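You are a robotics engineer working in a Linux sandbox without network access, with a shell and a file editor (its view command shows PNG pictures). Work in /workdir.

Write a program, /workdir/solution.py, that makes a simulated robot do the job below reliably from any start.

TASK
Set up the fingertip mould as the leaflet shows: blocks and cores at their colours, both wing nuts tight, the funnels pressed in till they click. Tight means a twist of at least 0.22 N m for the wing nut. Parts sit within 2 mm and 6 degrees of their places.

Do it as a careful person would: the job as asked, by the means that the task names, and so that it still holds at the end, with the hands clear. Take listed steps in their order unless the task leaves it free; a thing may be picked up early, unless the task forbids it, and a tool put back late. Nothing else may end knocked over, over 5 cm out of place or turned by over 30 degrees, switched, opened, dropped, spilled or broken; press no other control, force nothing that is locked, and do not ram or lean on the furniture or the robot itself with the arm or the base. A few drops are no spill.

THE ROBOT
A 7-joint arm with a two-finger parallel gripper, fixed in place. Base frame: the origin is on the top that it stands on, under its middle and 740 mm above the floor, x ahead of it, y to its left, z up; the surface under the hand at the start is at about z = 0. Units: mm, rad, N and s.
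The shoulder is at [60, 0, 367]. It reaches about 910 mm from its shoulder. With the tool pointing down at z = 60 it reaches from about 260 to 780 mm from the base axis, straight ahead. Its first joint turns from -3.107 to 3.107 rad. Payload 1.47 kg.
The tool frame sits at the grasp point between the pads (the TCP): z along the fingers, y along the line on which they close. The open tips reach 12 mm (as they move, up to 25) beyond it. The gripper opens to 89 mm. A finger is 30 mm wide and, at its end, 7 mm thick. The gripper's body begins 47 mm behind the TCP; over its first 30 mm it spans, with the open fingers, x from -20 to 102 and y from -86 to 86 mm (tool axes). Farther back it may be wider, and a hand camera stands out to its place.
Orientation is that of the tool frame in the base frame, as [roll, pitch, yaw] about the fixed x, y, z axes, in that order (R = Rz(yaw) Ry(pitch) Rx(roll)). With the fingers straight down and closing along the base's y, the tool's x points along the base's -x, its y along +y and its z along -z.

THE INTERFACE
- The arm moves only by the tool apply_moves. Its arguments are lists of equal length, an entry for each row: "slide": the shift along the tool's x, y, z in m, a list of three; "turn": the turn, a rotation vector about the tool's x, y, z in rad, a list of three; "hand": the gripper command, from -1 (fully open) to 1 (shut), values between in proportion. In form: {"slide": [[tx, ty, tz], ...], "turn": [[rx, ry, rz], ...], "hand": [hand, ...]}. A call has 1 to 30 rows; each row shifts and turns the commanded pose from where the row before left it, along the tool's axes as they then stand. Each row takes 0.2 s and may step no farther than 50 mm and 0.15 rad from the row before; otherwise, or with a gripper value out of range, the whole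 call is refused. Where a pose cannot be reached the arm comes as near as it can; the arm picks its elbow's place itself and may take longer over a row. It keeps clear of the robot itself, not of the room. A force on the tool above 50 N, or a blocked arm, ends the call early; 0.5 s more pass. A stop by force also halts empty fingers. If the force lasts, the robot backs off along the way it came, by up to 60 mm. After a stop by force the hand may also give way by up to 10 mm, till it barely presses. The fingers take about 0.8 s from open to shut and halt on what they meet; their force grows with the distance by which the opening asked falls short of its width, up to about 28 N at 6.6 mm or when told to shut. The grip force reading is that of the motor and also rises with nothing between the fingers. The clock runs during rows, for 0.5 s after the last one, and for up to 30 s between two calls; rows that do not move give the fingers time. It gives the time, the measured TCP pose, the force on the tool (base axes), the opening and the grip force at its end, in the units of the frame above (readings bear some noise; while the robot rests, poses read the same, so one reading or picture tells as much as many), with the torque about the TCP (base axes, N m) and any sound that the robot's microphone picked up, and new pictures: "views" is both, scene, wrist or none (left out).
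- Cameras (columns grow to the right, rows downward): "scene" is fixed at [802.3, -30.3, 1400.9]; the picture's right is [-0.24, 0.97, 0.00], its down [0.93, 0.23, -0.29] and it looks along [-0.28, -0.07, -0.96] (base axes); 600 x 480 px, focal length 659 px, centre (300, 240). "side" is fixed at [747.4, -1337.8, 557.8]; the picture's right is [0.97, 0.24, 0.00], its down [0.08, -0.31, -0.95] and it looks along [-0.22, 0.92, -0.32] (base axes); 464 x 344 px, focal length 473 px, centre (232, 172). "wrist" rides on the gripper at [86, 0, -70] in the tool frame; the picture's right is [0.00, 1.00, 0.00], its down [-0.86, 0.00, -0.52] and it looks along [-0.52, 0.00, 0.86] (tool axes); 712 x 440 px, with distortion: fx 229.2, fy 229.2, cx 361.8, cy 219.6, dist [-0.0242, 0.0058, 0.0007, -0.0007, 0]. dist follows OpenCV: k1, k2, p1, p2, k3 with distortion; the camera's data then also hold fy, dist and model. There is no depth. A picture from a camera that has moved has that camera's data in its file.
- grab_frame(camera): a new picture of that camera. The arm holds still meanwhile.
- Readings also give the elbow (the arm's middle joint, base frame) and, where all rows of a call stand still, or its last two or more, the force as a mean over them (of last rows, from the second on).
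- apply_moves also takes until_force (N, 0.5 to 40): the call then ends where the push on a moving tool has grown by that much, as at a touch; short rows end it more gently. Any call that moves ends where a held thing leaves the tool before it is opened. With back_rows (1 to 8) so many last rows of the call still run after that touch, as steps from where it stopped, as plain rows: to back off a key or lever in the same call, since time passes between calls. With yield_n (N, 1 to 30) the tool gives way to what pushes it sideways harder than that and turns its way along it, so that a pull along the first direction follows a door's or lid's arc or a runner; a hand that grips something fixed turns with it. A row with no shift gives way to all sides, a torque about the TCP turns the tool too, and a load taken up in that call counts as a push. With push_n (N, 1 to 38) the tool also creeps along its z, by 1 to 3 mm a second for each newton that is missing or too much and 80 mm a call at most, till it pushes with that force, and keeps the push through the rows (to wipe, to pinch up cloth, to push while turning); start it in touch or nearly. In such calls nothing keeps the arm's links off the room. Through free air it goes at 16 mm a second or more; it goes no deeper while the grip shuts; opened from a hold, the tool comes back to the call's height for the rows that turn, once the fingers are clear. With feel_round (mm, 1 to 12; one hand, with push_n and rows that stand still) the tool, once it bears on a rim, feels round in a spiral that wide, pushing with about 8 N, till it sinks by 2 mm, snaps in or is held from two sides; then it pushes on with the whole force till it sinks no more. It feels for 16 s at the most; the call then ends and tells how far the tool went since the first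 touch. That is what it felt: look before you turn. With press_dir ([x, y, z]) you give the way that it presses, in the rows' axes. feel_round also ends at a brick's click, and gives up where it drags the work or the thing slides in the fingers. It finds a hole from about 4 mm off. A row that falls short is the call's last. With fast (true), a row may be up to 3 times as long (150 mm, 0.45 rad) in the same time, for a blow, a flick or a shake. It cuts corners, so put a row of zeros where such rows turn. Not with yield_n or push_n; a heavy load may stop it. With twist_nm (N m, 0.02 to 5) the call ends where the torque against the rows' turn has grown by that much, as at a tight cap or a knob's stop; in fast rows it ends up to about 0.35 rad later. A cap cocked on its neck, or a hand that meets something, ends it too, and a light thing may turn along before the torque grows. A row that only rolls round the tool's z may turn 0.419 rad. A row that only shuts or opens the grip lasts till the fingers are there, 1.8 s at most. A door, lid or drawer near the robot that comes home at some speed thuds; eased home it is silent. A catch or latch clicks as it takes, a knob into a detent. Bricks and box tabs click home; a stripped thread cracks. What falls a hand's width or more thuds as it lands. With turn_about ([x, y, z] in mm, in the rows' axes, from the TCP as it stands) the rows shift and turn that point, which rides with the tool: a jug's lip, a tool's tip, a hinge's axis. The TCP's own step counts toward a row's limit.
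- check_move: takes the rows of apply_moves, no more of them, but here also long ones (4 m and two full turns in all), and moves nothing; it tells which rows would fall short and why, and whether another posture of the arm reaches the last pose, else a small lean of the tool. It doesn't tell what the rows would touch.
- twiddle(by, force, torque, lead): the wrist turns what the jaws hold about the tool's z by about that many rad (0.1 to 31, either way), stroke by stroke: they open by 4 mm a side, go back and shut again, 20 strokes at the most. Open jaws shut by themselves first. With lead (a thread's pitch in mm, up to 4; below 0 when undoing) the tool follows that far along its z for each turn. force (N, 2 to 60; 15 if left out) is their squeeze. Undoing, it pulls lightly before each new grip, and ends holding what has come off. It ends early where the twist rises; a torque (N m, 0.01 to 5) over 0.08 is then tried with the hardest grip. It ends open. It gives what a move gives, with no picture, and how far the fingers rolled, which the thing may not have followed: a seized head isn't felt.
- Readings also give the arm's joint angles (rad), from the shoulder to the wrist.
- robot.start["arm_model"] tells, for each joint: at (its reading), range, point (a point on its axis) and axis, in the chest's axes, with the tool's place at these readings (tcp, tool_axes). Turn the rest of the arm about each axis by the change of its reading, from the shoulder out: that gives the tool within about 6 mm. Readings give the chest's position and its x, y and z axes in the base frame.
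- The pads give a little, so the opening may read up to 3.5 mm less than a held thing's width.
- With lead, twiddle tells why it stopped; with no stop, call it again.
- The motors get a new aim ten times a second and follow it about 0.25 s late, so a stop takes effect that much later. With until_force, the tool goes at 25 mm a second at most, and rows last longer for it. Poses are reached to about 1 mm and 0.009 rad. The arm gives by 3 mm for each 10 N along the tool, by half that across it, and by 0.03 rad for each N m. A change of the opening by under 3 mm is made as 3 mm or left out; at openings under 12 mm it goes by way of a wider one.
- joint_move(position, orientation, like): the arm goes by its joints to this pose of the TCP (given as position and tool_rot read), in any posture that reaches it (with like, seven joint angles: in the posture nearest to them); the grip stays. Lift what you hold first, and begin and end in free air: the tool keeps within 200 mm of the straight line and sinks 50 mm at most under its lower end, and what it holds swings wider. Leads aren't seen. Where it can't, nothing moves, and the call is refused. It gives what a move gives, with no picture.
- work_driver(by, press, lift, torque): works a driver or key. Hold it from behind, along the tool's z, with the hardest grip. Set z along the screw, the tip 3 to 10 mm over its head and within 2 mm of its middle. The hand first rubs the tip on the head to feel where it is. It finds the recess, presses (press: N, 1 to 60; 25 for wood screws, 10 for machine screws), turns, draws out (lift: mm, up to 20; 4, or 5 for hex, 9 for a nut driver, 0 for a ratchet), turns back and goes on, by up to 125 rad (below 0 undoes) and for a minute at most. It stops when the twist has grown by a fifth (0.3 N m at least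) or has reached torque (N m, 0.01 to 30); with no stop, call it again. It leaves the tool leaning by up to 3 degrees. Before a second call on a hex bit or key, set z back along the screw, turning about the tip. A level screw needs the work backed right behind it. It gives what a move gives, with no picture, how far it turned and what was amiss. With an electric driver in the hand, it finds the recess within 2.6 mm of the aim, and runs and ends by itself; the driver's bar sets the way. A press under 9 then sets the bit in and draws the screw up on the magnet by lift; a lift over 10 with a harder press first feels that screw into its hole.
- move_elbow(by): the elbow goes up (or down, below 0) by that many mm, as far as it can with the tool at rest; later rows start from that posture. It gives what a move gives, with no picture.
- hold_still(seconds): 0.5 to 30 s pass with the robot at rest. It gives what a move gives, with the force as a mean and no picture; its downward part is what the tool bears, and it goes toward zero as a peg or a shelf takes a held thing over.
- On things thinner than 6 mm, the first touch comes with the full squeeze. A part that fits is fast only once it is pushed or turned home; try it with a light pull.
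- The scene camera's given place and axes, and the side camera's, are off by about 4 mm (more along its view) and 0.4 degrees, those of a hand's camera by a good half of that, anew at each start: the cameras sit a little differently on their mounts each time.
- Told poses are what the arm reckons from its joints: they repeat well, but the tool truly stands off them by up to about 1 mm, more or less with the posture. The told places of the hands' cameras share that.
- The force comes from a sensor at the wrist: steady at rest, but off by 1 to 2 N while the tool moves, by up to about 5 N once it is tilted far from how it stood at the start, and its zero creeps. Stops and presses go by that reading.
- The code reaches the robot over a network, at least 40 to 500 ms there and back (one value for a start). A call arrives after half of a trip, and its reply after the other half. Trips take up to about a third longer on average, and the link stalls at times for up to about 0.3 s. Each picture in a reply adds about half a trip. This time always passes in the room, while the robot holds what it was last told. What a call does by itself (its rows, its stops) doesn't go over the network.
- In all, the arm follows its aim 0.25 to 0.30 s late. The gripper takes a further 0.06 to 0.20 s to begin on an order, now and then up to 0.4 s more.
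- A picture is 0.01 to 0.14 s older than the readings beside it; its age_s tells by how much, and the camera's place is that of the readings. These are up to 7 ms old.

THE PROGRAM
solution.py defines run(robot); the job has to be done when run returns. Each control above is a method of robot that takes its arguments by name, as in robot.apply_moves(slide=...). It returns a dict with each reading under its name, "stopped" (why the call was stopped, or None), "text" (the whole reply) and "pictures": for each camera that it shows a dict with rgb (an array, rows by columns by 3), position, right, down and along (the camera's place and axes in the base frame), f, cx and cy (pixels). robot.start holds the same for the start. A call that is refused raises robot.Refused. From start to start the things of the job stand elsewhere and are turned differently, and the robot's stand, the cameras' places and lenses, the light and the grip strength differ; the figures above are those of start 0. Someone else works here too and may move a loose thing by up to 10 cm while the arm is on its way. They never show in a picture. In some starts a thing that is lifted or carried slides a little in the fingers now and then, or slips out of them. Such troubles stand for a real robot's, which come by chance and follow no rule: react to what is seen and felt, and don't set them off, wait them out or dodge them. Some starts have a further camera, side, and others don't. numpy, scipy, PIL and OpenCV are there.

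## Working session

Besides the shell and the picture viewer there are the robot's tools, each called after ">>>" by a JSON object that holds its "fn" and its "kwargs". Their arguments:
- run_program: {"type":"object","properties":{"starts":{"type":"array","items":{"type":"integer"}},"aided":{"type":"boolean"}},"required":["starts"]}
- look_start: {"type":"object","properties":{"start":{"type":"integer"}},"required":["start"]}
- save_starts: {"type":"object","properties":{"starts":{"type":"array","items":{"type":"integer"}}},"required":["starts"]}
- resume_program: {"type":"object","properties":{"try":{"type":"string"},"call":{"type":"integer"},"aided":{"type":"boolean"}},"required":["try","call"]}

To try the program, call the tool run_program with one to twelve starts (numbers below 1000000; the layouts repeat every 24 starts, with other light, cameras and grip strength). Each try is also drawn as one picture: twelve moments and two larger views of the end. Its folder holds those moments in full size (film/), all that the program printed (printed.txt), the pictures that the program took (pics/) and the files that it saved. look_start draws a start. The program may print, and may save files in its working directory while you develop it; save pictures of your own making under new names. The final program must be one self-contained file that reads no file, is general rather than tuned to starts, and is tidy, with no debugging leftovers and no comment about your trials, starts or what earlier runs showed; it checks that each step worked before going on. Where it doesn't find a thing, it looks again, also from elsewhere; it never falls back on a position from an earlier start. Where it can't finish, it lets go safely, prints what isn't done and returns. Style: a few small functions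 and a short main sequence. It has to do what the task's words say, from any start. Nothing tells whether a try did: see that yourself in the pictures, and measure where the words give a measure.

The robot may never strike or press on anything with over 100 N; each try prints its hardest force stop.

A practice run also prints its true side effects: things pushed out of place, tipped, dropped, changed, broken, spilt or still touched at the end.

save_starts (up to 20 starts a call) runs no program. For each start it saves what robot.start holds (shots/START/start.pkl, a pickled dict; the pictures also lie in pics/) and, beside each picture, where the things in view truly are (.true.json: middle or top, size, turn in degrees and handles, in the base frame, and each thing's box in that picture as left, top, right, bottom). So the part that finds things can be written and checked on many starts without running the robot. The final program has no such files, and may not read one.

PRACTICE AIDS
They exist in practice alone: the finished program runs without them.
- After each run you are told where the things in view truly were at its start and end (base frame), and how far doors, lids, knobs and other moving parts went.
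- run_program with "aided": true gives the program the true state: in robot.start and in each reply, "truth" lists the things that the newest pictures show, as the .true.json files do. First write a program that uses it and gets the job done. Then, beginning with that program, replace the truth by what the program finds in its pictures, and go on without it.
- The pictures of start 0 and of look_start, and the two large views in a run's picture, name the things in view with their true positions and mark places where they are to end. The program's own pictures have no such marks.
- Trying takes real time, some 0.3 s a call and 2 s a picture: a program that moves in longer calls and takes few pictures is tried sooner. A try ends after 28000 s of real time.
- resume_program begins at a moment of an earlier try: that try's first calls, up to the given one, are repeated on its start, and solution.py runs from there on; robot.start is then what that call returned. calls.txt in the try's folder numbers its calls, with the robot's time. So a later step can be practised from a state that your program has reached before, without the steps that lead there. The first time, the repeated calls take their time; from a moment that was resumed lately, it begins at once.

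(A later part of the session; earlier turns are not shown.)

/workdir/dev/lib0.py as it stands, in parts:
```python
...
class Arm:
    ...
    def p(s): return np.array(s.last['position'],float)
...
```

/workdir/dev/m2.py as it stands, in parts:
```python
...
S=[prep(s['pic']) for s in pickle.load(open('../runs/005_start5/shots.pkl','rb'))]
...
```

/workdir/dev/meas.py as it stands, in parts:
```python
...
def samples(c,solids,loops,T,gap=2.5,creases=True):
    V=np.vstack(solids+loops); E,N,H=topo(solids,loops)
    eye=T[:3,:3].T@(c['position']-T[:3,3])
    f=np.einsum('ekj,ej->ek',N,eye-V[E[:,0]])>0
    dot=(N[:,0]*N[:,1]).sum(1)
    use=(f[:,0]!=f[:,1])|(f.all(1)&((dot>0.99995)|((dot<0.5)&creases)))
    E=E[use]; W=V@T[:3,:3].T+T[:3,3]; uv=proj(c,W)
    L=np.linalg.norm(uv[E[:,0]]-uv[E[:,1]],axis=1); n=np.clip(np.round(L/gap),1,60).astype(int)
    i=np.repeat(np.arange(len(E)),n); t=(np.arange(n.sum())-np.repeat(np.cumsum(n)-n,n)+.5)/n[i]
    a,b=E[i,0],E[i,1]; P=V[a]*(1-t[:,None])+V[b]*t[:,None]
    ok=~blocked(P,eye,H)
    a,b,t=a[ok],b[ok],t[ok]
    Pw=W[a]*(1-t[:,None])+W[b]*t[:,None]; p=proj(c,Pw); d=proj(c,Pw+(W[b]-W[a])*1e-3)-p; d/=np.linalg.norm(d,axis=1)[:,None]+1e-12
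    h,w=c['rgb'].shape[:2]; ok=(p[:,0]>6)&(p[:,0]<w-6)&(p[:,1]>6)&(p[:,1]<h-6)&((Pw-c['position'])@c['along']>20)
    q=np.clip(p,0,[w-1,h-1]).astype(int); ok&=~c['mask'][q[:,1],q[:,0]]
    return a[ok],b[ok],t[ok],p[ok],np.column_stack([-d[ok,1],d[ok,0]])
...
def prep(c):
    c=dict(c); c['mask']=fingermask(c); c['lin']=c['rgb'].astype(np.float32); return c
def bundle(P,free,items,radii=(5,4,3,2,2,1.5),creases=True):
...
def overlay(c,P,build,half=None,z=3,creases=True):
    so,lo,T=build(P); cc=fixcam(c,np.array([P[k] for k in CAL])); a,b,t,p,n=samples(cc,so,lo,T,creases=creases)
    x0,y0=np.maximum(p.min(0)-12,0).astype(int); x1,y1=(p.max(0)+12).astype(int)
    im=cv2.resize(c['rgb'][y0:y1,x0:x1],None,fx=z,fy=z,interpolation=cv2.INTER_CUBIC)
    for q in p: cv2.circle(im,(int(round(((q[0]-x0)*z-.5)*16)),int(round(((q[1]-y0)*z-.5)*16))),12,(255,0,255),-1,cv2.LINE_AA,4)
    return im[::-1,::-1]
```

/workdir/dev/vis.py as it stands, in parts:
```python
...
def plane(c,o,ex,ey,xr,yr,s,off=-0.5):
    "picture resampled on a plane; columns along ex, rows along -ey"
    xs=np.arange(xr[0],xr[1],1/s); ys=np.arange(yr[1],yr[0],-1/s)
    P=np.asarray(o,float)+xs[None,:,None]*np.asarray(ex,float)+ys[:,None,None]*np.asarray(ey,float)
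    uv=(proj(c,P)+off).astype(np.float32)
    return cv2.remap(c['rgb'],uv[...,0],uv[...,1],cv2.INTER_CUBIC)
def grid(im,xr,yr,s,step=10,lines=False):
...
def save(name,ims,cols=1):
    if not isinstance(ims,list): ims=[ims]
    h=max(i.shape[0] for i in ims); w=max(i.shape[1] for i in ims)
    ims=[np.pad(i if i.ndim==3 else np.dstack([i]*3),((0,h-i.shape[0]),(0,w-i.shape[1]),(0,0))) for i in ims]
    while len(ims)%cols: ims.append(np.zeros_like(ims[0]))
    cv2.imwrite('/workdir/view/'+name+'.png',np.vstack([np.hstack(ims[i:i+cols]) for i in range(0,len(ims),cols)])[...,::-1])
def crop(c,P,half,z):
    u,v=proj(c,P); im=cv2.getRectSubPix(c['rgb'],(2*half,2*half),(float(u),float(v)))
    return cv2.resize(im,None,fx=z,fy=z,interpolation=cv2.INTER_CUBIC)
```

View /workdir/view/a.png

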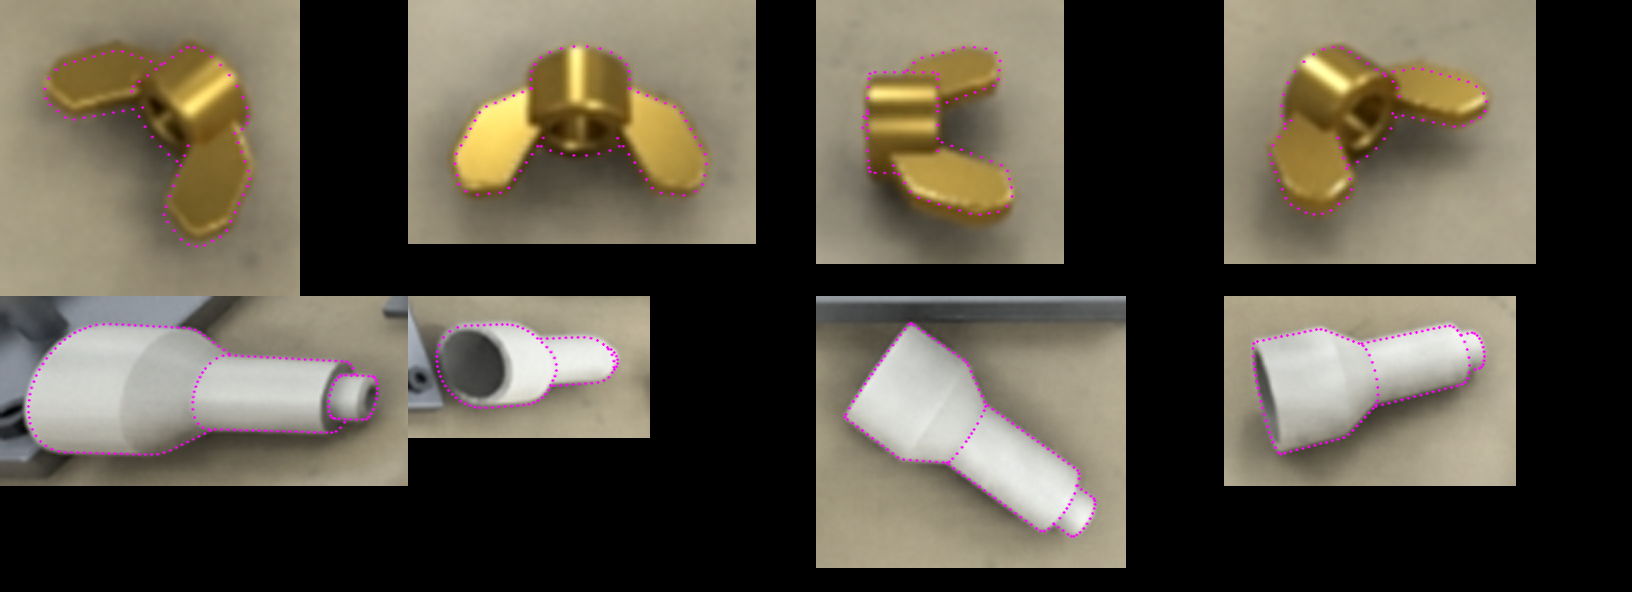

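```bash
cd /workdir/dev
cat > truth.py <<'E'
import pickle, json, glob, numpy as np
def things(s):
    T={}
    for f in glob.glob(f'/workdir/shots/{s}/pics/*.true.json'):
        for t in json.load(open(f))['things']: T[(t['name'],tuple(t['centre']))]=t
    return list(T.values())
def start(s): return pickle.load(open(f'/workdir/shots/{s}/start.pkl','rb'))
def mould(s):
    b=[t for t in things(s) if t['name']=='keeper bar'][0]; a=np.radians(b['yaw'])
    u=np.array([np.cos(a),np.sin(a)]); v=np.array([-u[1],u[0]])
    return np.array(b['centre'][:2])-200*u-115*v,u,v,b['yaw']
E
python3 - <<'E'
from truth import *
from vis import *
ims=[]
for s in range(24):
    d=start(s); m=d['arm_model']; o,u,v,yaw=mould(s); p=np.array(m['point'])
    T=things(s); R=[(round(np.hypot(t['centre'][0]-60,t['centre'][1])),t['name'].split()[1][:3]) for t in T if t['name']!='leaflet']
    UV=np.array([[(t['centre'][:2]-o)@u,(t['centre'][:2]-o)@v] for t in T if t['name']!='leaflet'])
    L=[(round((t['centre'][:2]-o)@u),round((t['centre'][:2]-o)@v),t['yaw']-yaw) for t in T if t['name']=='leaflet'][:1]
    print(s,d['chest position'][2],p[0],o.round(),yaw,'robot uv',round(([60,0]-o)@u),round(([60,0]-o)@v),sorted(R)[:2],sorted(R)[-3:],UV.min(0).round(),UV.max(0).round(),L)
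    if s in (0,2,4,8,9,10,13,22):
        ims.append(grid(plane(d['pictures']['scene'],[0,0,100],[1,0,0],[0,1,0],(-250,250),(-250,250),.9),(-250,250),(-250,250),.9,50))
save('a',ims,4)
E
```

```text
0 367.0 [60.  0.  0.] [516. -78.] -45.0 robot uv -378 -268 [(196, 'blo'), (208, 'blo')] [(693, 'bar'), (713, 'fun'), (769, 'fun')] [-398. -227.] [350. 115.] []
1 367.1 [60.  0.  0.] [ 290. -280.] 90.0 robot uv 280 230 [(140, 'bar'), (170, 'fun')] [(603, 'cor'), (703, 'blo'), (758, 'cor')] [-441. -236.] [347. 120.] []
2 367.1 [60.  0.  0.] [ 516. -149.] -45.0 robot uv -428 -217 [(104, 'blo'), (195, 'blo')] [(710, 'bar'), (731, 'fun'), (834, 'fun')] [-422. -197.] [403. 115.] []
3 366.9 [60.  0.  0.] [ 481. -113.] -45.0 robot uv -378 -218 [(162, 'blo'), (209, 'blo')] [(667, 'bar'), (686, 'fun'), (749, 'fun')] [-327. -245.] [332. 179.] []
4 366.9 [60.  0.  0.] [ 474. -205.] 135.0 robot uv 438 148 [(175, 'fun'), (240, 'bar')] [(722, 'blo'), (791, 'cor'), (799, 'blo')] [-317. -177.] [306. 198.] [(23, 270, -2.0)]
5 367.0 [60.  0.  0.] [ 310. -320.] -90.0 robot uv -320 -250 [(170, 'blo'), (171, 'blo')] [(635, 'bar'), (663, 'fun'), (766, 'fun')] [-445. -187.] [436. 115.] [(-29, 268, -2.0)]
6 367.0 [60.  0.  0.] [ 481. -184.] -45.0 robot uv -428 -168 [(125, 'blo'), (222, 'cor')] [(689, 'bar'), (695, 'fun'), (801, 'fun')] [-377. -244.] [370. 115.] [(25, 276, 0.0)]
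7 366.9 [60.  0.  0.] [ 310. -370.] -90.0 robot uv -370 -250 [(118, 'blo'), (182, 'blo')] [(703, 'nut'), (708, 'fun'), (786, 'fun')] [-415. -209.] [404. 179.] []
8 366.9 [60.  0.  0.] [310.  80.] -90.0 robot uv 80 -250 [(127, 'nut'), (191, 'nut')] [(460, 'pla'), (500, 'fun'), (556, 'cor')] [-382. -258.] [409. 126.] []
9 366.9 [60.  0.  0.] [310.  80.] -90.0 robot uv 80 -250 [(194, 'blo'), (205, 'nut')] [(459, 'cor'), (460, 'pla'), (547, 'cor')] [-359. -139.] [422. 115.] [(-30, 265, -3.0)]
10 367.0 [60.  0.  0.] [ 474. -134.] 135.0 robot uv 387 198 [(205, 'bar'), (228, 'fun')] [(723, 'blo'), (744, 'cor'), (834, 'blo')] [-356. -180.] [410. 199.] [(17, 270, -1.0)]
11 366.8 [60.  0.  0.] [488.  50.] -135.0 robot uv 338 -268 [(206, 'nut'), (284, 'nut')] [(686, 'cor'), (715, 'blo'), (787, 'cor')] [-414. -192.] [374. 210.] []
12 367.0 [60.  0.  0.] [310.  80.] -90.0 robot uv 80 -250 [(211, 'cor'), (226, 'nut')] [(476, 'blo'), (494, 'fun'), (600, 'cor')] [-379. -164.] [344. 194.] [(-29, 268, 2.0)]
13 367.0 [60.  0.  0.] [474. -63.] 135.0 robot uv 337 248 [(191, 'bar'), (236, 'fun')] [(708, 'blo'), (757, 'cor'), (791, 'blo')] [-387. -249.] [378. 126.] [(-2, 260, -2.0)]
14 366.8 [60.  0.  0.] [516. -78.] -45.0 robot uv -378 -268 [(158, 'blo'), (175, 'blo')] [(692, 'fun'), (693, 'bar'), (705, 'fun')] [-447. -153.] [295. 115.] [(7, 259, 1.0)]
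15 367.1 [60.  0.  0.] [ 260. -370.] -90.0 robot uv -370 -200 [(111, 'blo'), (193, 'blo')] [(619, 'fun'), (651, 'bar'), (651, 'fun')] [-360. -181.] [269. 115.] [(-4, 264, -2.0)]
16 366.8 [60.  0.  0.] [516. -78.] -45.0 robot uv -378 -268 [(167, 'blo'), (209, 'blo')] [(693, 'bar'), (713, 'fun'), (763, 'fun')] [-356. -133.] [319. 115.] []
17 367.0 [60.  0.  0.] [516. -78.] -45.0 robot uv -378 -268 [(152, 'blo'), (219, 'blo')] [(693, 'bar'), (709, 'nut'), (711, 'fun')] [-359. -245.] [331. 193.] []
18 367.1 [60.  0.  0.] [474. -63.] 135.0 robot uv 337 248 [(191, 'bar'), (282, 'fun')] [(694, 'cor'), (736, 'cor'), (754, 'blo')] [-390. -194.] [390. 140.] [(-47, 273, 0.0)]
19 367.0 [60.  0.  0.] [481. -43.] -45.0 robot uv -328 -268 [(152, 'blo'), (252, 'blo')] [(652, 'bar'), (677, 'fun'), (687, 'fun')] [-339. -159.] [339. 115.] []
20 367.1 [60.  0.  0.] [310.  80.] -90.0 robot uv 80 -250 [(154, 'nut'), (168, 'blo')] [(478, 'cor'), (497, 'blo'), (559, 'cor')] [-381. -151.] [406. 180.] [(-1, 266, -1.0)]
21 367.1 [60.  0.  0.] [474. -63.] 135.0 robot uv 337 248 [(187, 'fun'), (191, 'bar')] [(689, 'blo'), (743, 'cor'), (765, 'blo')] [-384. -234.] [324. 115.] [(-52, 266, 1.0)]
22 367.0 [60.  0.  0.] [417. -21.] -135.0 robot uv 237 -268 [(233, 'nut'), (290, 'fun')] [(581, 'pla'), (681, 'blo'), (702, 'cor')] [-408. -166.] [368. 213.] [(15, 264, -1.0)]
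23 367.0 [60.  0.  0.] [516. -78.] -45.0 robot uv -378 -268 [(221, 'blo'), (235, 'blo')] [(696, 'fun'), (726, 'fun'), (742, 'nut')] [-347. -149.] [353. 115.] [(42, 263, -2.0)]
```

View /workdir/view/a.png

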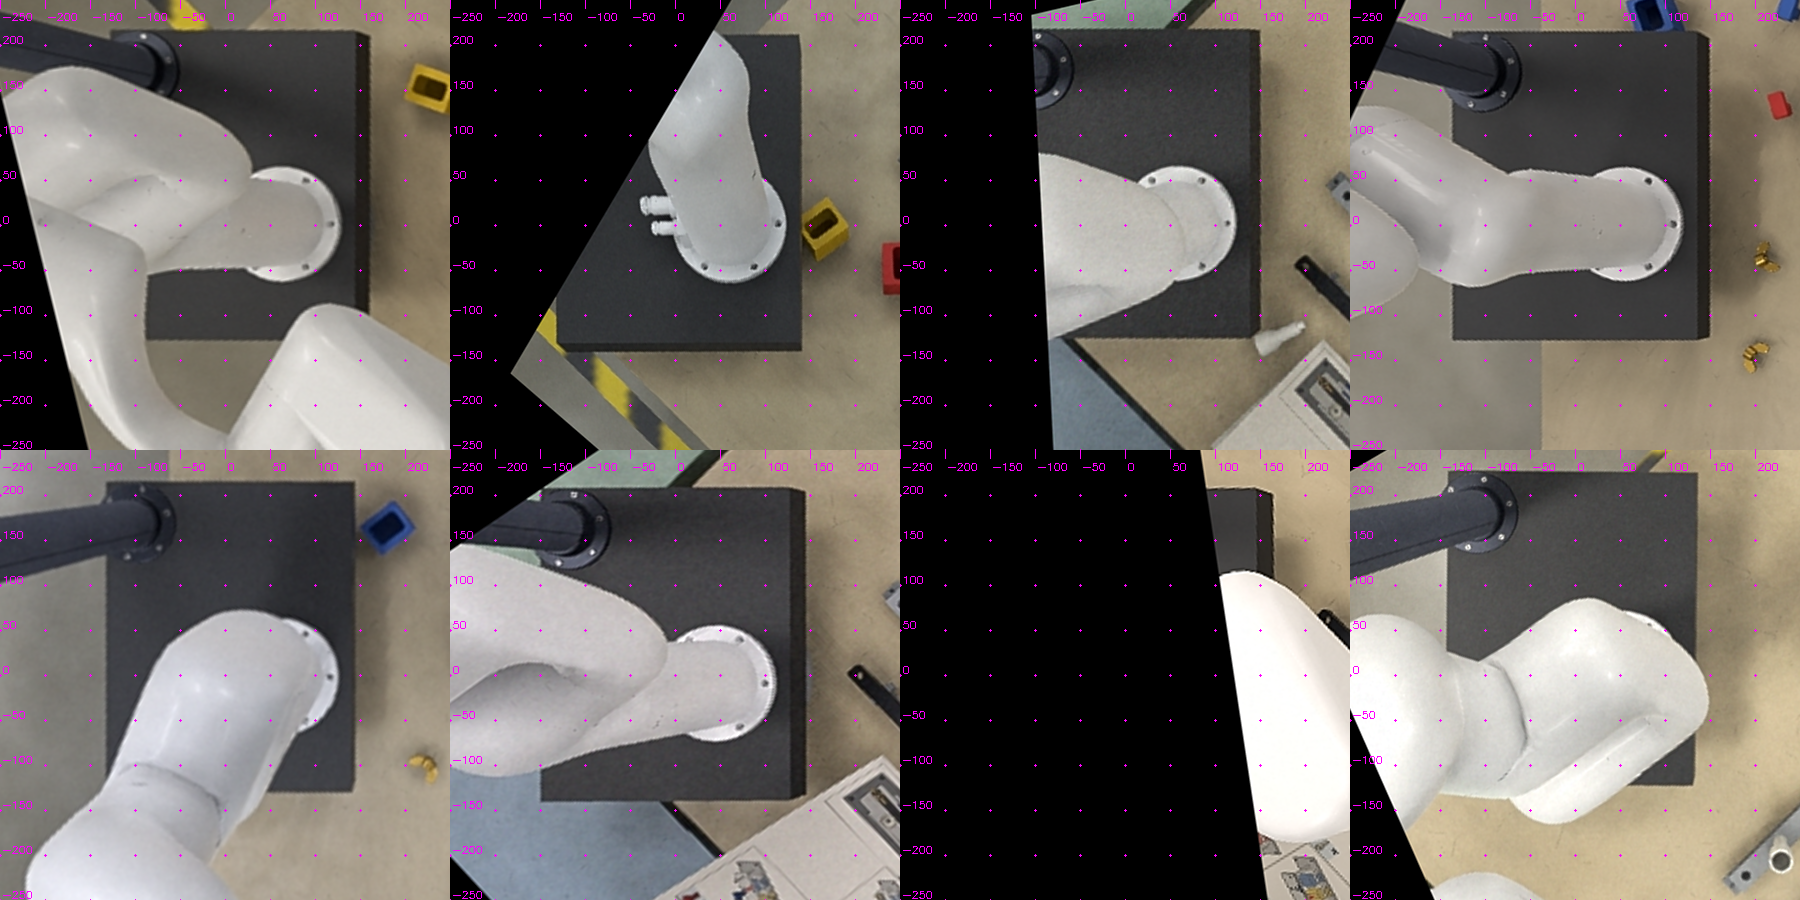

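```bash
cd /workdir/dev; python3 - <<'E'
from truth import *
from vis import *
ims=[]
for s in (0,2,8,15):
    c=start(s)['pictures']['side']; ims.append(crop(c,[80,0,60],70,3))
for s in (0,4,9,22):
    o,u,v,yaw=mould(s); c=start(s)['pictures']['side']; ims.append(crop(c,[*(o+v*270),130],105,2))
save('a',ims,4)
E
```

```text
(no output)
```

View /workdir/view/a.png

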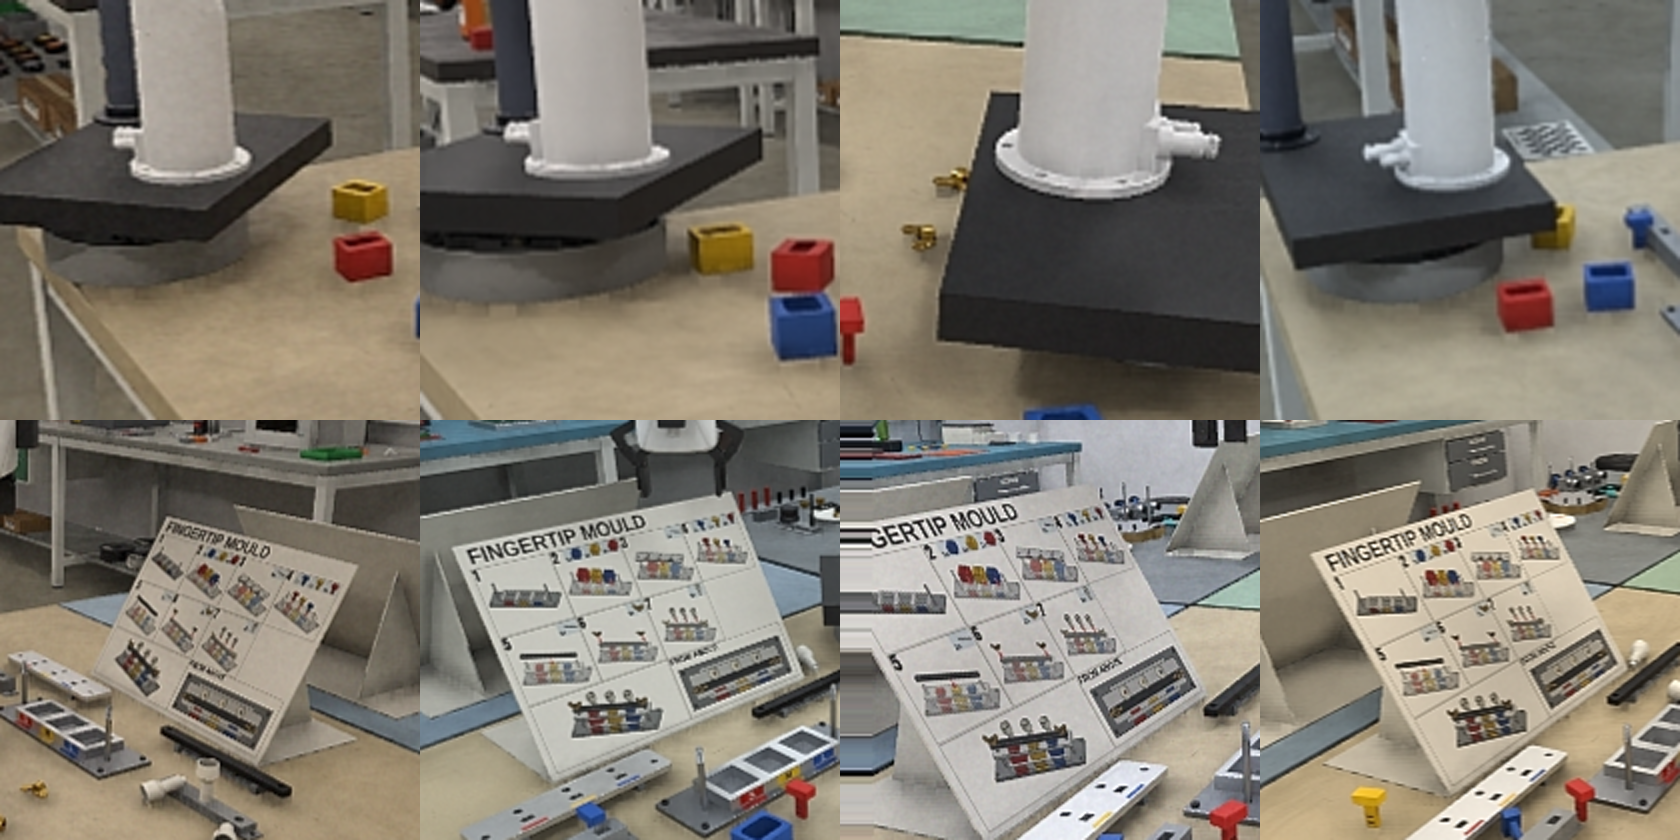

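```bash
cd /workdir/dev
mkdir -p src; cat > build.sh <<'E'
#!/bin/bash
# build.sh [experiment.py]: sources (+ experiment, which may redefine run) -> solution.py
cd /workdir/dev
python3 - "$@" <<'P'
import glob,sys
parts=[open(f).read().strip('\n') for f in sorted(glob.glob('src/*.py'))+sys.argv[1:]]
open('../solution.py','w').write('\n\n\n'.join(parts)+'\n')
open('sol.py','w').write('\n\n\n'.join(open(f).read().strip('\n') for f in sorted(glob.glob('src/*.py')))+'\n')
P
python3 -m py_compile ../solution.py && wc -l ../solution.py
E
chmod +x build.sh
cat > src/1_geometry.py <<'E'
"""Set up the fingertip mould: blocks, core plate, cores, keeper bar, wing nuts, funnels.

Lengths are in mm, angles in rad, poses are 4 x 4 matrices. The mould's frame has its origin on
the table under the middle pocket, x along the pockets and y towards the leaflet.
"""
from dataclasses import dataclass, field
from itertools import product

import cv2
import numpy as np
from scipy.spatial import ConvexHull
from scipy.spatial.transform import Rotation

PI = np.pi
DEG = PI / 180
X, Y, Z = np.eye(3)


class Trouble(Exception):
    """A step did not work out."""


# ---------------------------------------------------------------------------------- geometry

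def shift(x=0.0, y=0.0, z=0.0):
    pose = np.eye(4)
    pose[:3, 3] = x, y, z
    return pose


def turn(rotvec):
    pose = np.eye(4)
    pose[:3, :3] = cv2.Rodrigues(np.asarray(rotvec, float))[0]
    return pose


def inverse(pose):
    return np.linalg.inv(pose)


def carry(pose, points):
    return np.asarray(points, float) @ pose[:3, :3].T + pose[:3, 3]


def nudge(pose, twist):
    """The pose shifted and turned about its own origin, in the base's axes."""
    moved = turn(twist[3:]) @ pose
    moved[:3, 3] = pose[:3, 3] + twist[:3]
    return moved


def offset(start, end):
    """The twist that nudges start to end."""
    rotvec = Rotation.from_matrix(end[:3, :3] @ start[:3, :3].T).as_rotvec()
    return np.concatenate([end[:3, 3] - start[:3, 3], rotvec])


def norm(vectors):
    return np.linalg.norm(vectors, axis=-1)


def unit(vectors):
    return vectors / (norm(vectors)[..., None] + 1e-12)


def wrap(angle):
    return (angle + PI) % (2 * PI) - PI


def heading(vector):
    return np.arctan2(vector[1], vector[0])


def box(xs, ys, zs):
    return np.array(list(product(xs, ys, zs)), float)


def ring(radius, z, x=0.0, y=0.0, corners=20):
    angles = np.arange(corners) * 2 * PI / corners
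    return np.column_stack([x + radius * np.cos(angles), y + radius * np.sin(angles), np.full(corners, z)])


def lathe(profile, x=0.0, y=0.0, corners=20):
    return np.vstack([ring(radius, z, x, y, corners) for radius, z in profile])


def oblong(length, width, z, x=0.0, y=0.0, radius=0.0):
    """The outline of a level rectangle with rounded corners, anticlockwise."""
    arc = np.linspace(0, PI / 2, 4) if radius else [0]
    return np.array([[x + sx * (length / 2 - radius) + radius * np.cos(a + k * PI / 2),
                      y + sy * (width / 2 - radius) + radius * np.sin(a + k * PI / 2), z]
                     for k, (sx, sy) in enumerate([(1, 1), (-1, 1), (-1, -1), (1, -1)]) for a in arc])


def slab(length, width, zs, x=0.0, y=0.0, radius=0.0):
    return np.vstack([oblong(length, width, z, x, y, radius) for z in zs])


class Shape:
    """A body made of convex solids, with the rims of its holes as further edges."""

    def __init__(self, solids, rims=(), spacing=4.0):
        self.solids = solids
        self.corners = np.vstack(solids)
        self.middle = (self.corners.min(0) + self.corners.max(0)) / 2
        self.radius = norm(self.corners - self.middle).max()
        self.planes, edges, normals, cloud = [], [], [], []
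        for solid in solids:
            hull = ConvexHull(solid)
            self.planes.append(np.unique(hull.equations.round(5), axis=0))
            for face, (triangle, neighbours) in enumerate(zip(hull.simplices, hull.neighbors)):
                cloud.append(self.fill(solid[triangle], spacing))
                for k, other in enumerate(neighbours):
                    pair = hull.equations[[face, other], :3]
                    if other > face and pair[0] @ pair[1] < 0.9999:
                        edges.append(solid[np.delete(triangle, k)])
                        normals.append(pair)
        for rim in rims:
            normal = unit(np.cross(rim[1] - rim[0], rim[2] - rim[1]))
            edges.extend(np.stack([rim, np.roll(rim, -1, 0)], 1))
            normals.extend([[normal, normal]] * len(rim))
        self.edges, self.normals = np.array(edges), np.array(normals)
        cloud = np.vstack([self.corners] + cloud)
        self.cloud = cloud[np.unique(np.round(cloud / spacing), axis=0, return_index=True)[1]]

    @staticmethod
    def fill(triangle, spacing):
        """Points spread over a triangle."""
        count = int(norm(triangle - np.roll(triangle, 1, 0)).max() / spacing) + 1
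        a, b = (index / count for index in np.triu_indices(count + 1))
        return np.column_stack([a, b - a, 1 - b]) @ triangle

    def hides(self, points, eye):
        """Which of the points this body hides from the eye (all in its own frame)."""
        hidden = np.zeros(len(points), bool)
        for planes in self.planes:
            height = points @ planes[:, :3].T + planes[:, 3] + 0.15
            slope = (eye - points) @ planes[:, :3].T + 1e-9
            crossing = -height / slope
            hidden |= (np.where(slope < 0, crossing, 0).max(1, initial=0)
                       < np.where(slope > 0, crossing, 1).min(1, initial=1))
        return hidden
E
cat > src/2_shapes.py <<'E'
# ------------------------------------------------------------------------------------ things

STATIONS = (-60.0, 0.0, 60.0)
STUDS = (-108.0, 108.0)
STUD_Y, FUNNEL_Y, STUD_TOP = -7.0, 14.0, 88.0
WING = [(6.5, 3), (15.6, 7.2), (19.6, 15.8), (18.7, 20), (16.3, 21.8), (11, 21.3), (6.5, 11.5)]

MOULD = Shape([slab(279.4, 89.4, (0, 8)), slab(184, 68, (8, 24))]
              + [lathe([(3.9, 8), (3.9, STUD_TOP - 1), (3, STUD_TOP)], x, STUD_Y, 12) for x in STUDS],
              [oblong(45.2, 51, 24, x) for x in STATIONS])
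BLOCK = Shape([slab(44, 50, (0, 36), radius=1.5)])
PLATE = Shape([slab(244, 54, (0, 8), radius=6)],
              [ring(4.3, 8, x, STUD_Y) for x in STUDS] + [ring(4.85, 8, x, FUNNEL_Y) for x in STATIONS]
              + [oblong(14.5, 8.4, 8, x, STUD_Y) for x in STATIONS])
CORE = Shape([slab(30, 18, (30, 42)), slab(14, 8, (0, 30))])
BAR = Shape([slab(239.4, 17.8, (0, 10), radius=3)], [ring(4.3, 10, x) for x in STUDS])
NUT = Shape([lathe([(8.3, 0), (8.3, 11)])]
            + [np.array([[side * x, y, z] for x, z in WING for y in (-1.5, 1.5)]) for side in (-1, 1)], spacing=3)
FUNNEL = Shape([lathe([(4.8, 0), (4.8, 7)]), lathe([(8, 7), (8, 32)]), lathe([(8, 32), (13.5, 41), (13.5, 57)])])
CORE_RACK = Shape([slab(170, 26, (3, 26)), slab(186, 26, (0, 3))], [oblong(16, 10, 26, x) for x in (-62, 0, 62)])
FUNNEL_RACK = Shape([slab(150, 26, (3, 14)), slab(166, 26, (0, 3))], [ring(6, 14, x) for x in (-58, 0, 58)])


@dataclass(eq=False)
class Thing:
    name: str
    shape: Shape
    colour: str
    pose: np.ndarray = None
E
cat > src/3_vision.py <<'E'
# ------------------------------------------------------------------------------------ vision

class View:
    """One picture with its camera."""

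    def __init__(self, picture, fix=None, hand=()):
        self.rgb = np.asarray(picture["rgb"], np.float32)
        self.told = shift(*picture["position"])
        axes = np.column_stack([picture["right"], picture["down"], picture["along"]])
        self.told[:3, :3] = Rotation.from_matrix(axes).as_matrix()
        self.fix = np.eye(4) if fix is None else fix
        self.focal = np.array([picture["f"], picture.get("fy", picture["f"])])
        self.centre = np.array([picture["cx"], picture["cy"]]) - 0.5
        self.distortion = np.asarray(picture.get("dist", np.zeros(5)), float)
        self.size = np.array(self.rgb.shape[1::-1])
        self.hand = list(hand)

    @property
    def pose(self):
        return self.told @ self.fix

    @property
    def eye(self):
        return self.pose[:3, 3]

    def project(self, points):
        local = carry(inverse(self.pose), points)
        x, y = np.moveaxis(np.clip(local[..., :2] / np.maximum(local[..., 2:], 1), -2.5, 2.5), -1, 0)
        k1, k2, p1, p2, k3 = self.distortion
        r2 = x * x + y * y
        scale = 1 + r2 * (k1 + r2 * (k2 + r2 * k3))
        return np.stack([x * scale + 2 * p1 * x * y + p2 * (r2 + 2 * x * x),
                         y * scale + 2 * p2 * x * y + p1 * (r2 + 2 * y * y)], -1) * self.focal + self.centre

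    def ray(self, pixel):
        point = ((np.asarray(pixel, float) - self.centre) / self.focal).reshape(1, 1, 2)
        return self.pose[:3, :3] @ np.append(cv2.undistortPoints(point, np.eye(3), self.distortion), 1)

    def ground(self, pixel, height):
        """Where the pixel's ray meets a level plane."""
        ray = self.ray(pixel)
        return self.eye + ray * (height - self.eye[2]) / min(ray[2], -1e-6)

    def sees(self, points, things=()):
        """Which of the points are in the picture and hidden neither by the hand nor by the things."""
        pixels = self.project(points)
        seen = ((pixels > 4) & (pixels < self.size - 5)).all(1) & (carry(inverse(self.pose), points)[:, 2] > 20)
        for thing in [*self.hand, *things]:
            local = inverse(thing.pose)
            seen[seen] = ~thing.shape.hides(carry(local, points[seen]), carry(local, self.eye))
        return seen


def sample(image, pixels):
    pixels = np.asarray(pixels, np.float32)
    return cv2.remap(image, pixels[..., 0], pixels[..., 1], cv2.INTER_CUBIC, borderMode=cv2.BORDER_REPLICATE)


def outline(view, thing, others=()):
    """Points on the thing's edges in view: places, pixels, outward pixel normals, and which are contour."""
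    shape, eye = thing.shape, carry(inverse(thing.pose), view.eye)
    facing = np.einsum("ekj,ej->ek", shape.normals, eye - shape.edges[:, 0]) > 0
    bend = (shape.normals[:, 0] * shape.normals[:, 1]).sum(1)
    contour = facing[:, 0] != facing[:, 1]
    use = contour | (facing.all(1) & ((bend > 0.99995) | (bend < 0.3)))
    ends = carry(thing.pose, shape.edges[use])
    pixels = view.project(ends)
    counts = np.clip(np.round(norm(pixels[:, 0] - pixels[:, 1]) / 2.5), 1, 60).astype(int)
    edge = np.repeat(np.arange(len(ends)), counts)
    along = (np.arange(len(edge)) - (np.cumsum(counts) - counts)[edge] + 0.5) / counts[edge]
    direction = ends[edge, 1] - ends[edge, 0]
    points = ends[edge, 0] + along[:, None] * direction
    seen = view.sees(points, [thing, *others])
    points, direction, edge = points[seen], direction[seen], edge[seen]
    pixels = view.project(points)
    normals = unit(view.project(points + 1e-3 * direction) - pixels) @ np.array([[0, 1], [-1, 0]])
    outward = view.project(points + 0.1 * shape.normals[use][edge].sum(1) @ thing.pose[:3, :3].T) - pixels
    normals *= np.where((normals * outward).sum(1) < 0, -1, 1)[:, None]
    return points, pixels, normals, contour[use][edge]


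def find_edges(view, pixels, normals, reach):
    """How far along each normal the picture has an edge, and how clear that edge is (0 to 1)."""
    steps = np.arange(-np.ceil(reach) - 1, np.ceil(reach) + 1.1, 0.5)
    lines = pixels[:, None] + steps[:, None] * normals[:, None]
    sideways = (normals @ np.array([[0, 1], [-1, 0]]))[:, None]
    profile = sum(sample(view.rgb, lines + k * sideways) for k in (-1, 0, 1)) / 3
    change = profile[:, 2:] - profile[:, :-2]
    slope = norm(2 * change - change.mean(2, keepdims=True))
    before, here, after, steps = slope[:, :-2], slope[:, 1:-1], slope[:, 2:], steps[2:-2]
    merit = ((here >= before) & (here > after)) * np.sqrt(here) * np.exp(-(steps / reach) ** 2)
    best = np.arange(len(pixels)), merit.argmax(1)
    fine = 0.25 * (before - after)[best] / np.minimum((before - 2 * here + after)[best], -1e-6)
    return steps[best[1]] + np.clip(fine, -0.5, 0.5), np.clip((here[best] - 4) / 12, 0, 1) * (merit[best] > 0)


def edge_equations(view, thing, others, reach):
    """Pixel misfits of the edges, their weights, and their slopes by the thing's and the camera's twist."""
    points, pixels, normals, _ = outline(view, thing, others)
    if len(points) == 0:
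        return np.zeros(0), np.zeros(0), np.zeros((0, 12))
    misfit, weight = find_edges(view, pixels, normals, reach)
    local = carry(inverse(view.pose), points)
    scaled = normals * view.focal / local[:, 2:]
    in_camera = np.column_stack([scaled, -(scaled * local[:, :2]).sum(1) / local[:, 2]])
    in_base = in_camera @ view.pose[:3, :3].T
    return misfit, weight, np.hstack([in_base, np.cross(points - thing.pose[:3, 3], in_base),
                                      -in_camera, -np.cross(local, in_camera)])


def fit(thing, views, spread, others=(), reaches=(6, 4, 3, 2, 1.5), axes=np.eye(3), camera_spread=np.zeros(6)):
    """Move the thing till its edges match the pictures; tell the share of its edges that then do.

    spread holds how far its pose may be off along and about the given axes. With a camera_spread
    the views' common camera fix is adjusted as well.
    """
    scale = np.diag(np.concatenate([spread, camera_spread]))
    scale[:6, :6] = np.kron(np.eye(2), axes) @ scale[:6, :6]
    start, fix, state = thing.pose, views[0].fix.copy(), np.zeros(12)
    for reach in reaches:
        misfit, weight, slopes = map(np.concatenate, zip(*[edge_equations(v, thing, others, reach) for v in views]))
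        slopes, step = slopes @ scale, np.zeros(12)
        for _ in range(5):
            trust = weight / (1 + ((misfit - slopes @ step) / (reach / 4)) ** 2) / (0.5 * reach) ** 2
            step = np.linalg.solve(slopes.T * trust @ slopes + np.eye(12), slopes.T * trust @ misfit - state)
        state += step
        twist = scale @ state
        thing.pose = nudge(start, twist[:6])
        if camera_spread.any():
            for view in views:
                view.fix[:] = fix @ nudge(np.eye(4), twist[6:])
    return float(np.mean(weight * (abs(misfit - slopes @ step) < 0.8))) if len(misfit) > 15 else 0.0
E
cat > src/4_kinematics.py <<'E'
# -------------------------------------------------------------------------------- kinematics

UPPER_ARM, FOREARM, WRIST = np.array([52.5, 0, 293]), np.array([-77.5, 0, 342.5]), np.array([-76, 0, 247])
FULL_WIDTH = 88.9


def spin(axis, angles):
    """Rotation matrices about y (axis 1) or z (axis 2) for an array of angles."""
    i, j = (2, 0) if axis == 1 else (0, 1)
    matrices = np.zeros(np.shape(angles) + (3, 3))
    matrices[..., axis, axis] = 1
    matrices[..., i, i] = matrices[..., j, j] = np.cos(angles)
    matrices[..., j, i] = np.sin(angles)
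    matrices[..., i, j] = -matrices[..., j, i]
    return matrices


class Kinematics:
    def __init__(self, start):
        self.shoulder = np.add(start["chest position"], start["arm_model"]["point"][1])
        self.low, self.high = np.array(start["arm_model"]["range"]).T

    def forward(self, joints):
        """Elbow, wrist and tool pose for joint angles (one set or many)."""
        q = np.moveaxis(np.asarray(joints, float), -1, 0)
        upper = spin(2, q[0]) @ spin(1, q[1]) @ spin(2, q[2])
        fore = upper @ spin(1, q[3])
        last = fore @ spin(2, q[4]) @ spin(1, q[5])
        elbow = self.shoulder + upper @ UPPER_ARM
        wrist = elbow + fore @ FOREARM
        tool = np.tile(np.eye(4), q[0].shape + (1, 1))
        tool[..., :3, :3], tool[..., :3, 3] = last @ spin(2, q[6] + PI), wrist + last @ WRIST
        return elbow, wrist, tool

    def postures(self, tool, rolls=np.linspace(-3.0, 3.0, 61)):
        """All sets of joint angles that reach the pose with one of these angles of the last joint."""
        q7, branch = np.tile(rolls, 2), np.repeat([1, -1], len(rolls))
        last = tool[:3, :3] @ spin(2, -q7 - PI)
        line = tool[:3, 3] - last @ WRIST - self.shoulder
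        a, b = norm(UPPER_ARM), norm(FOREARM)
        bend = (norm(line) ** 2 - a * a - b * b) / (2 * a * b)
        q4 = np.arccos(np.clip(bend, -1, 1)) + np.arcsin(UPPER_ARM[0] / a) - np.arcsin(FOREARM[0] / b)
        own_line, own_axis = unit(UPPER_ARM + spin(1, q4) @ FOREARM), spin(1, q4)[:, :, 2]
        line = unit(line)
        x, _, z = np.einsum("nij,ni->jn", last, line)
        cone = (own_line * own_axis).sum(1) / np.hypot(x, z)
        q6 = wrap(np.arctan2(-x, z) + branch * np.arccos(np.clip(cone, -1, 1)))
        fifth = last @ spin(1, -q6)

        def triad(along, axis):
            normal = unit(np.cross(axis, along))
            return np.stack([along, normal, np.cross(along, normal)], -1)

        upper = triad(line, fifth[:, :, 2]) @ triad(own_line, own_axis).swapaxes(1, 2)
        roll = (upper @ spin(1, q4)).swapaxes(1, 2) @ fifth
        joints = np.column_stack([np.arctan2(upper[:, 1, 2], upper[:, 0, 2]), np.arccos(np.clip(upper[:, 2, 2], -1, 1)),
                                  np.arctan2(upper[:, 2, 1], -upper[:, 2, 0]), q4,
                                  np.arctan2(roll[:, 1, 0], roll[:, 0, 0]), q6, q7])
        joints = joints[(abs(bend) < 1) & (abs(cone) < 1)]
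        mirrored = joints * [1, -1, 1, 1, 1, 1, 1]
        mirrored[:, [0, 2]] = wrap(mirrored[:, [0, 2]] + PI)
        joints = np.vstack([joints, mirrored])
        return joints[((joints > self.low + 0.02) & (joints < self.high - 0.02)).all(1)]

    def strain(self, joints):
        """How awkward postures are: near the joints' ends, stretched out, or with a low or twisted elbow."""
        room = np.minimum(joints - self.low, self.high - joints)
        return ((np.maximum(0, 1 - room / 0.35) ** 2).sum(-1) + 1.5 * np.maximum(0, 1 - (joints[..., 3] - 0.4) / 0.45) ** 2
                + 0.25 * joints[..., 2] ** 2 + 0.04 * joints[..., 4] ** 2 + 0.3 * np.maximum(0, -joints[..., 1]) ** 2)


def fingertip(width):
    """How far the fingers reach beyond the TCP at this opening."""
    return np.sqrt(55 ** 2 - (width / 2 - 9) ** 2) - 30.04


def hand_boxes(width):
    """The hand as boxes (lowest corner, highest corner) in the tool's frame; the fingers' ends come first."""
    y, z = width / 2, fingertip(width)
    side = np.array([[[-15, y, z - 12], [15, y + 8, z]],
                     [[-15, y, z - 38], [15, y + 12, z - 12]],
                     [[-12, y, z - 52], [12, y + 24, z - 38]],
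                     [[-18, 0, -100], [18, y + 40, z - 52]]])
    other_side = side.copy()
    other_side[:, :, 1] = -side[:, ::-1, 1]
    body = [[[-20, -50, -77], [20, 50, -47]], [[-38, -56, -150], [38, 56, -77]], [[20, -24, -105], [103, 24, -58]]]
    return np.concatenate([np.stack([side, other_side], 1).reshape(-1, 2, 3), body])
E
./build.sh; python3 - <<'E'
import time; t=time.time()
from sol import *
from truth import *
print(time.time()-t, len(MOULD.cloud), len(PLATE.cloud))
for s in (0,3,8):
    d=start(s); k=Kinematics(d); e,w,T=k.forward(d['joint angles'])
    print(e.round(1),d['elbow'],T[:3,3].round(1),d['position'],Rotation.from_matrix(T[:3,:3]).as_euler('xyz').round(3),d['tool_rot'])
    t=time.time(); Q=k.postures(T); print(len(Q),time.time()-t,abs(k.forward(Q)[2]-T).max(), Q[k.strain(Q).argmin()].round(2))
E
cat > m4.py <<'E'
from m2 import *
P.update(lx=578,ly=-291,lyaw=-92,lw=420,ly0=-96,lz0=3,ly1=60,lz1=262)
def leaf(P):
    a=np.array([[-P['lw']/2,P['ly0'],P['lz0']],[P['lw']/2,P['ly0'],P['lz0']],[P['lw']/2,P['ly1'],P['lz1']],[-P['lw']/2,P['ly1'],P['lz1']]])
    return [np.vstack([a,a+[0,1,-.6]])],[],pose(P['lx'],P['ly'],0,P['lyaw'])
import json
L=[]
for n in ('002','005','007','009'):
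    c=json.load(open(f'../runs/004_start5/pics/{n}_wrist.json')); c={k:np.array(v) if isinstance(v,list) else v for k,v in c.items()}; c['rgb']=cv2.imread(f'../runs/004_start5/pics/{n}_wrist.png')[...,::-1].copy(); L.append(prep(c))
L+=[S[i] for i in (0,1,2,3,7,8,18,19)]
P=bundle(P,'lw ly0 lz0 ly1 lz1 lyaw'.split(),[(leaf,L)],(25,18,12,8,5,3,2))
save('a',[overlay(L[i],P,leaf,z=1) for i in (0,2,5,9)],2)
E
python3 m4.py
```

```text
396 ../solution.py
0.47259020805358887 5025 1980
[ 63.7  36.7 662.4] [64.0, 37.0, 661.8] [ 431.9 -165.   344.4] [432.3, -165.2, 344.4] [-3.141e+00 -1.000e-03  3.141e+00] [-3.141, 0.0, 3.142]
70 0.0006055831909179688 3.324373665236635e-09 [-0.55 -0.22  0.12  2.22  0.03  1.14  2.7 ]
[ 61.    6.5 664.5] [61.1, 7.0, 665.0] [ 259.1 -340.7  282.5] [259.3, -340.8, 283.1] [ 3.140e+00 -1.000e-03 -3.141e+00] [3.142, 0.0, -3.141]
70 0.0005095005035400391 3.961702077504015e-09 [-1.04 -0.19 -0.    2.38 -0.    0.96  2.1 ]
[ 24.4 -44.2 659.1] [23.8, -44.0, 658.9] [212.  329.8 333.5] [212.1, 329.5, 333.7] [ 3.140e+00 -1.000e-03 -3.141e+00] [-3.141, 0.0, -3.142]
72 0.00048279762268066406 2.953413513751002e-09 [ 1.15 -0.36 -0.01  2.38 -0.    1.12 -2.  ]
median res 0.349 1119
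{'lw': 420.46, 'ly0': -97.31, 'lz0': 5.32, 'ly1': 52.13, 'lz1': 264.18, 'lyaw': -91.79}
```

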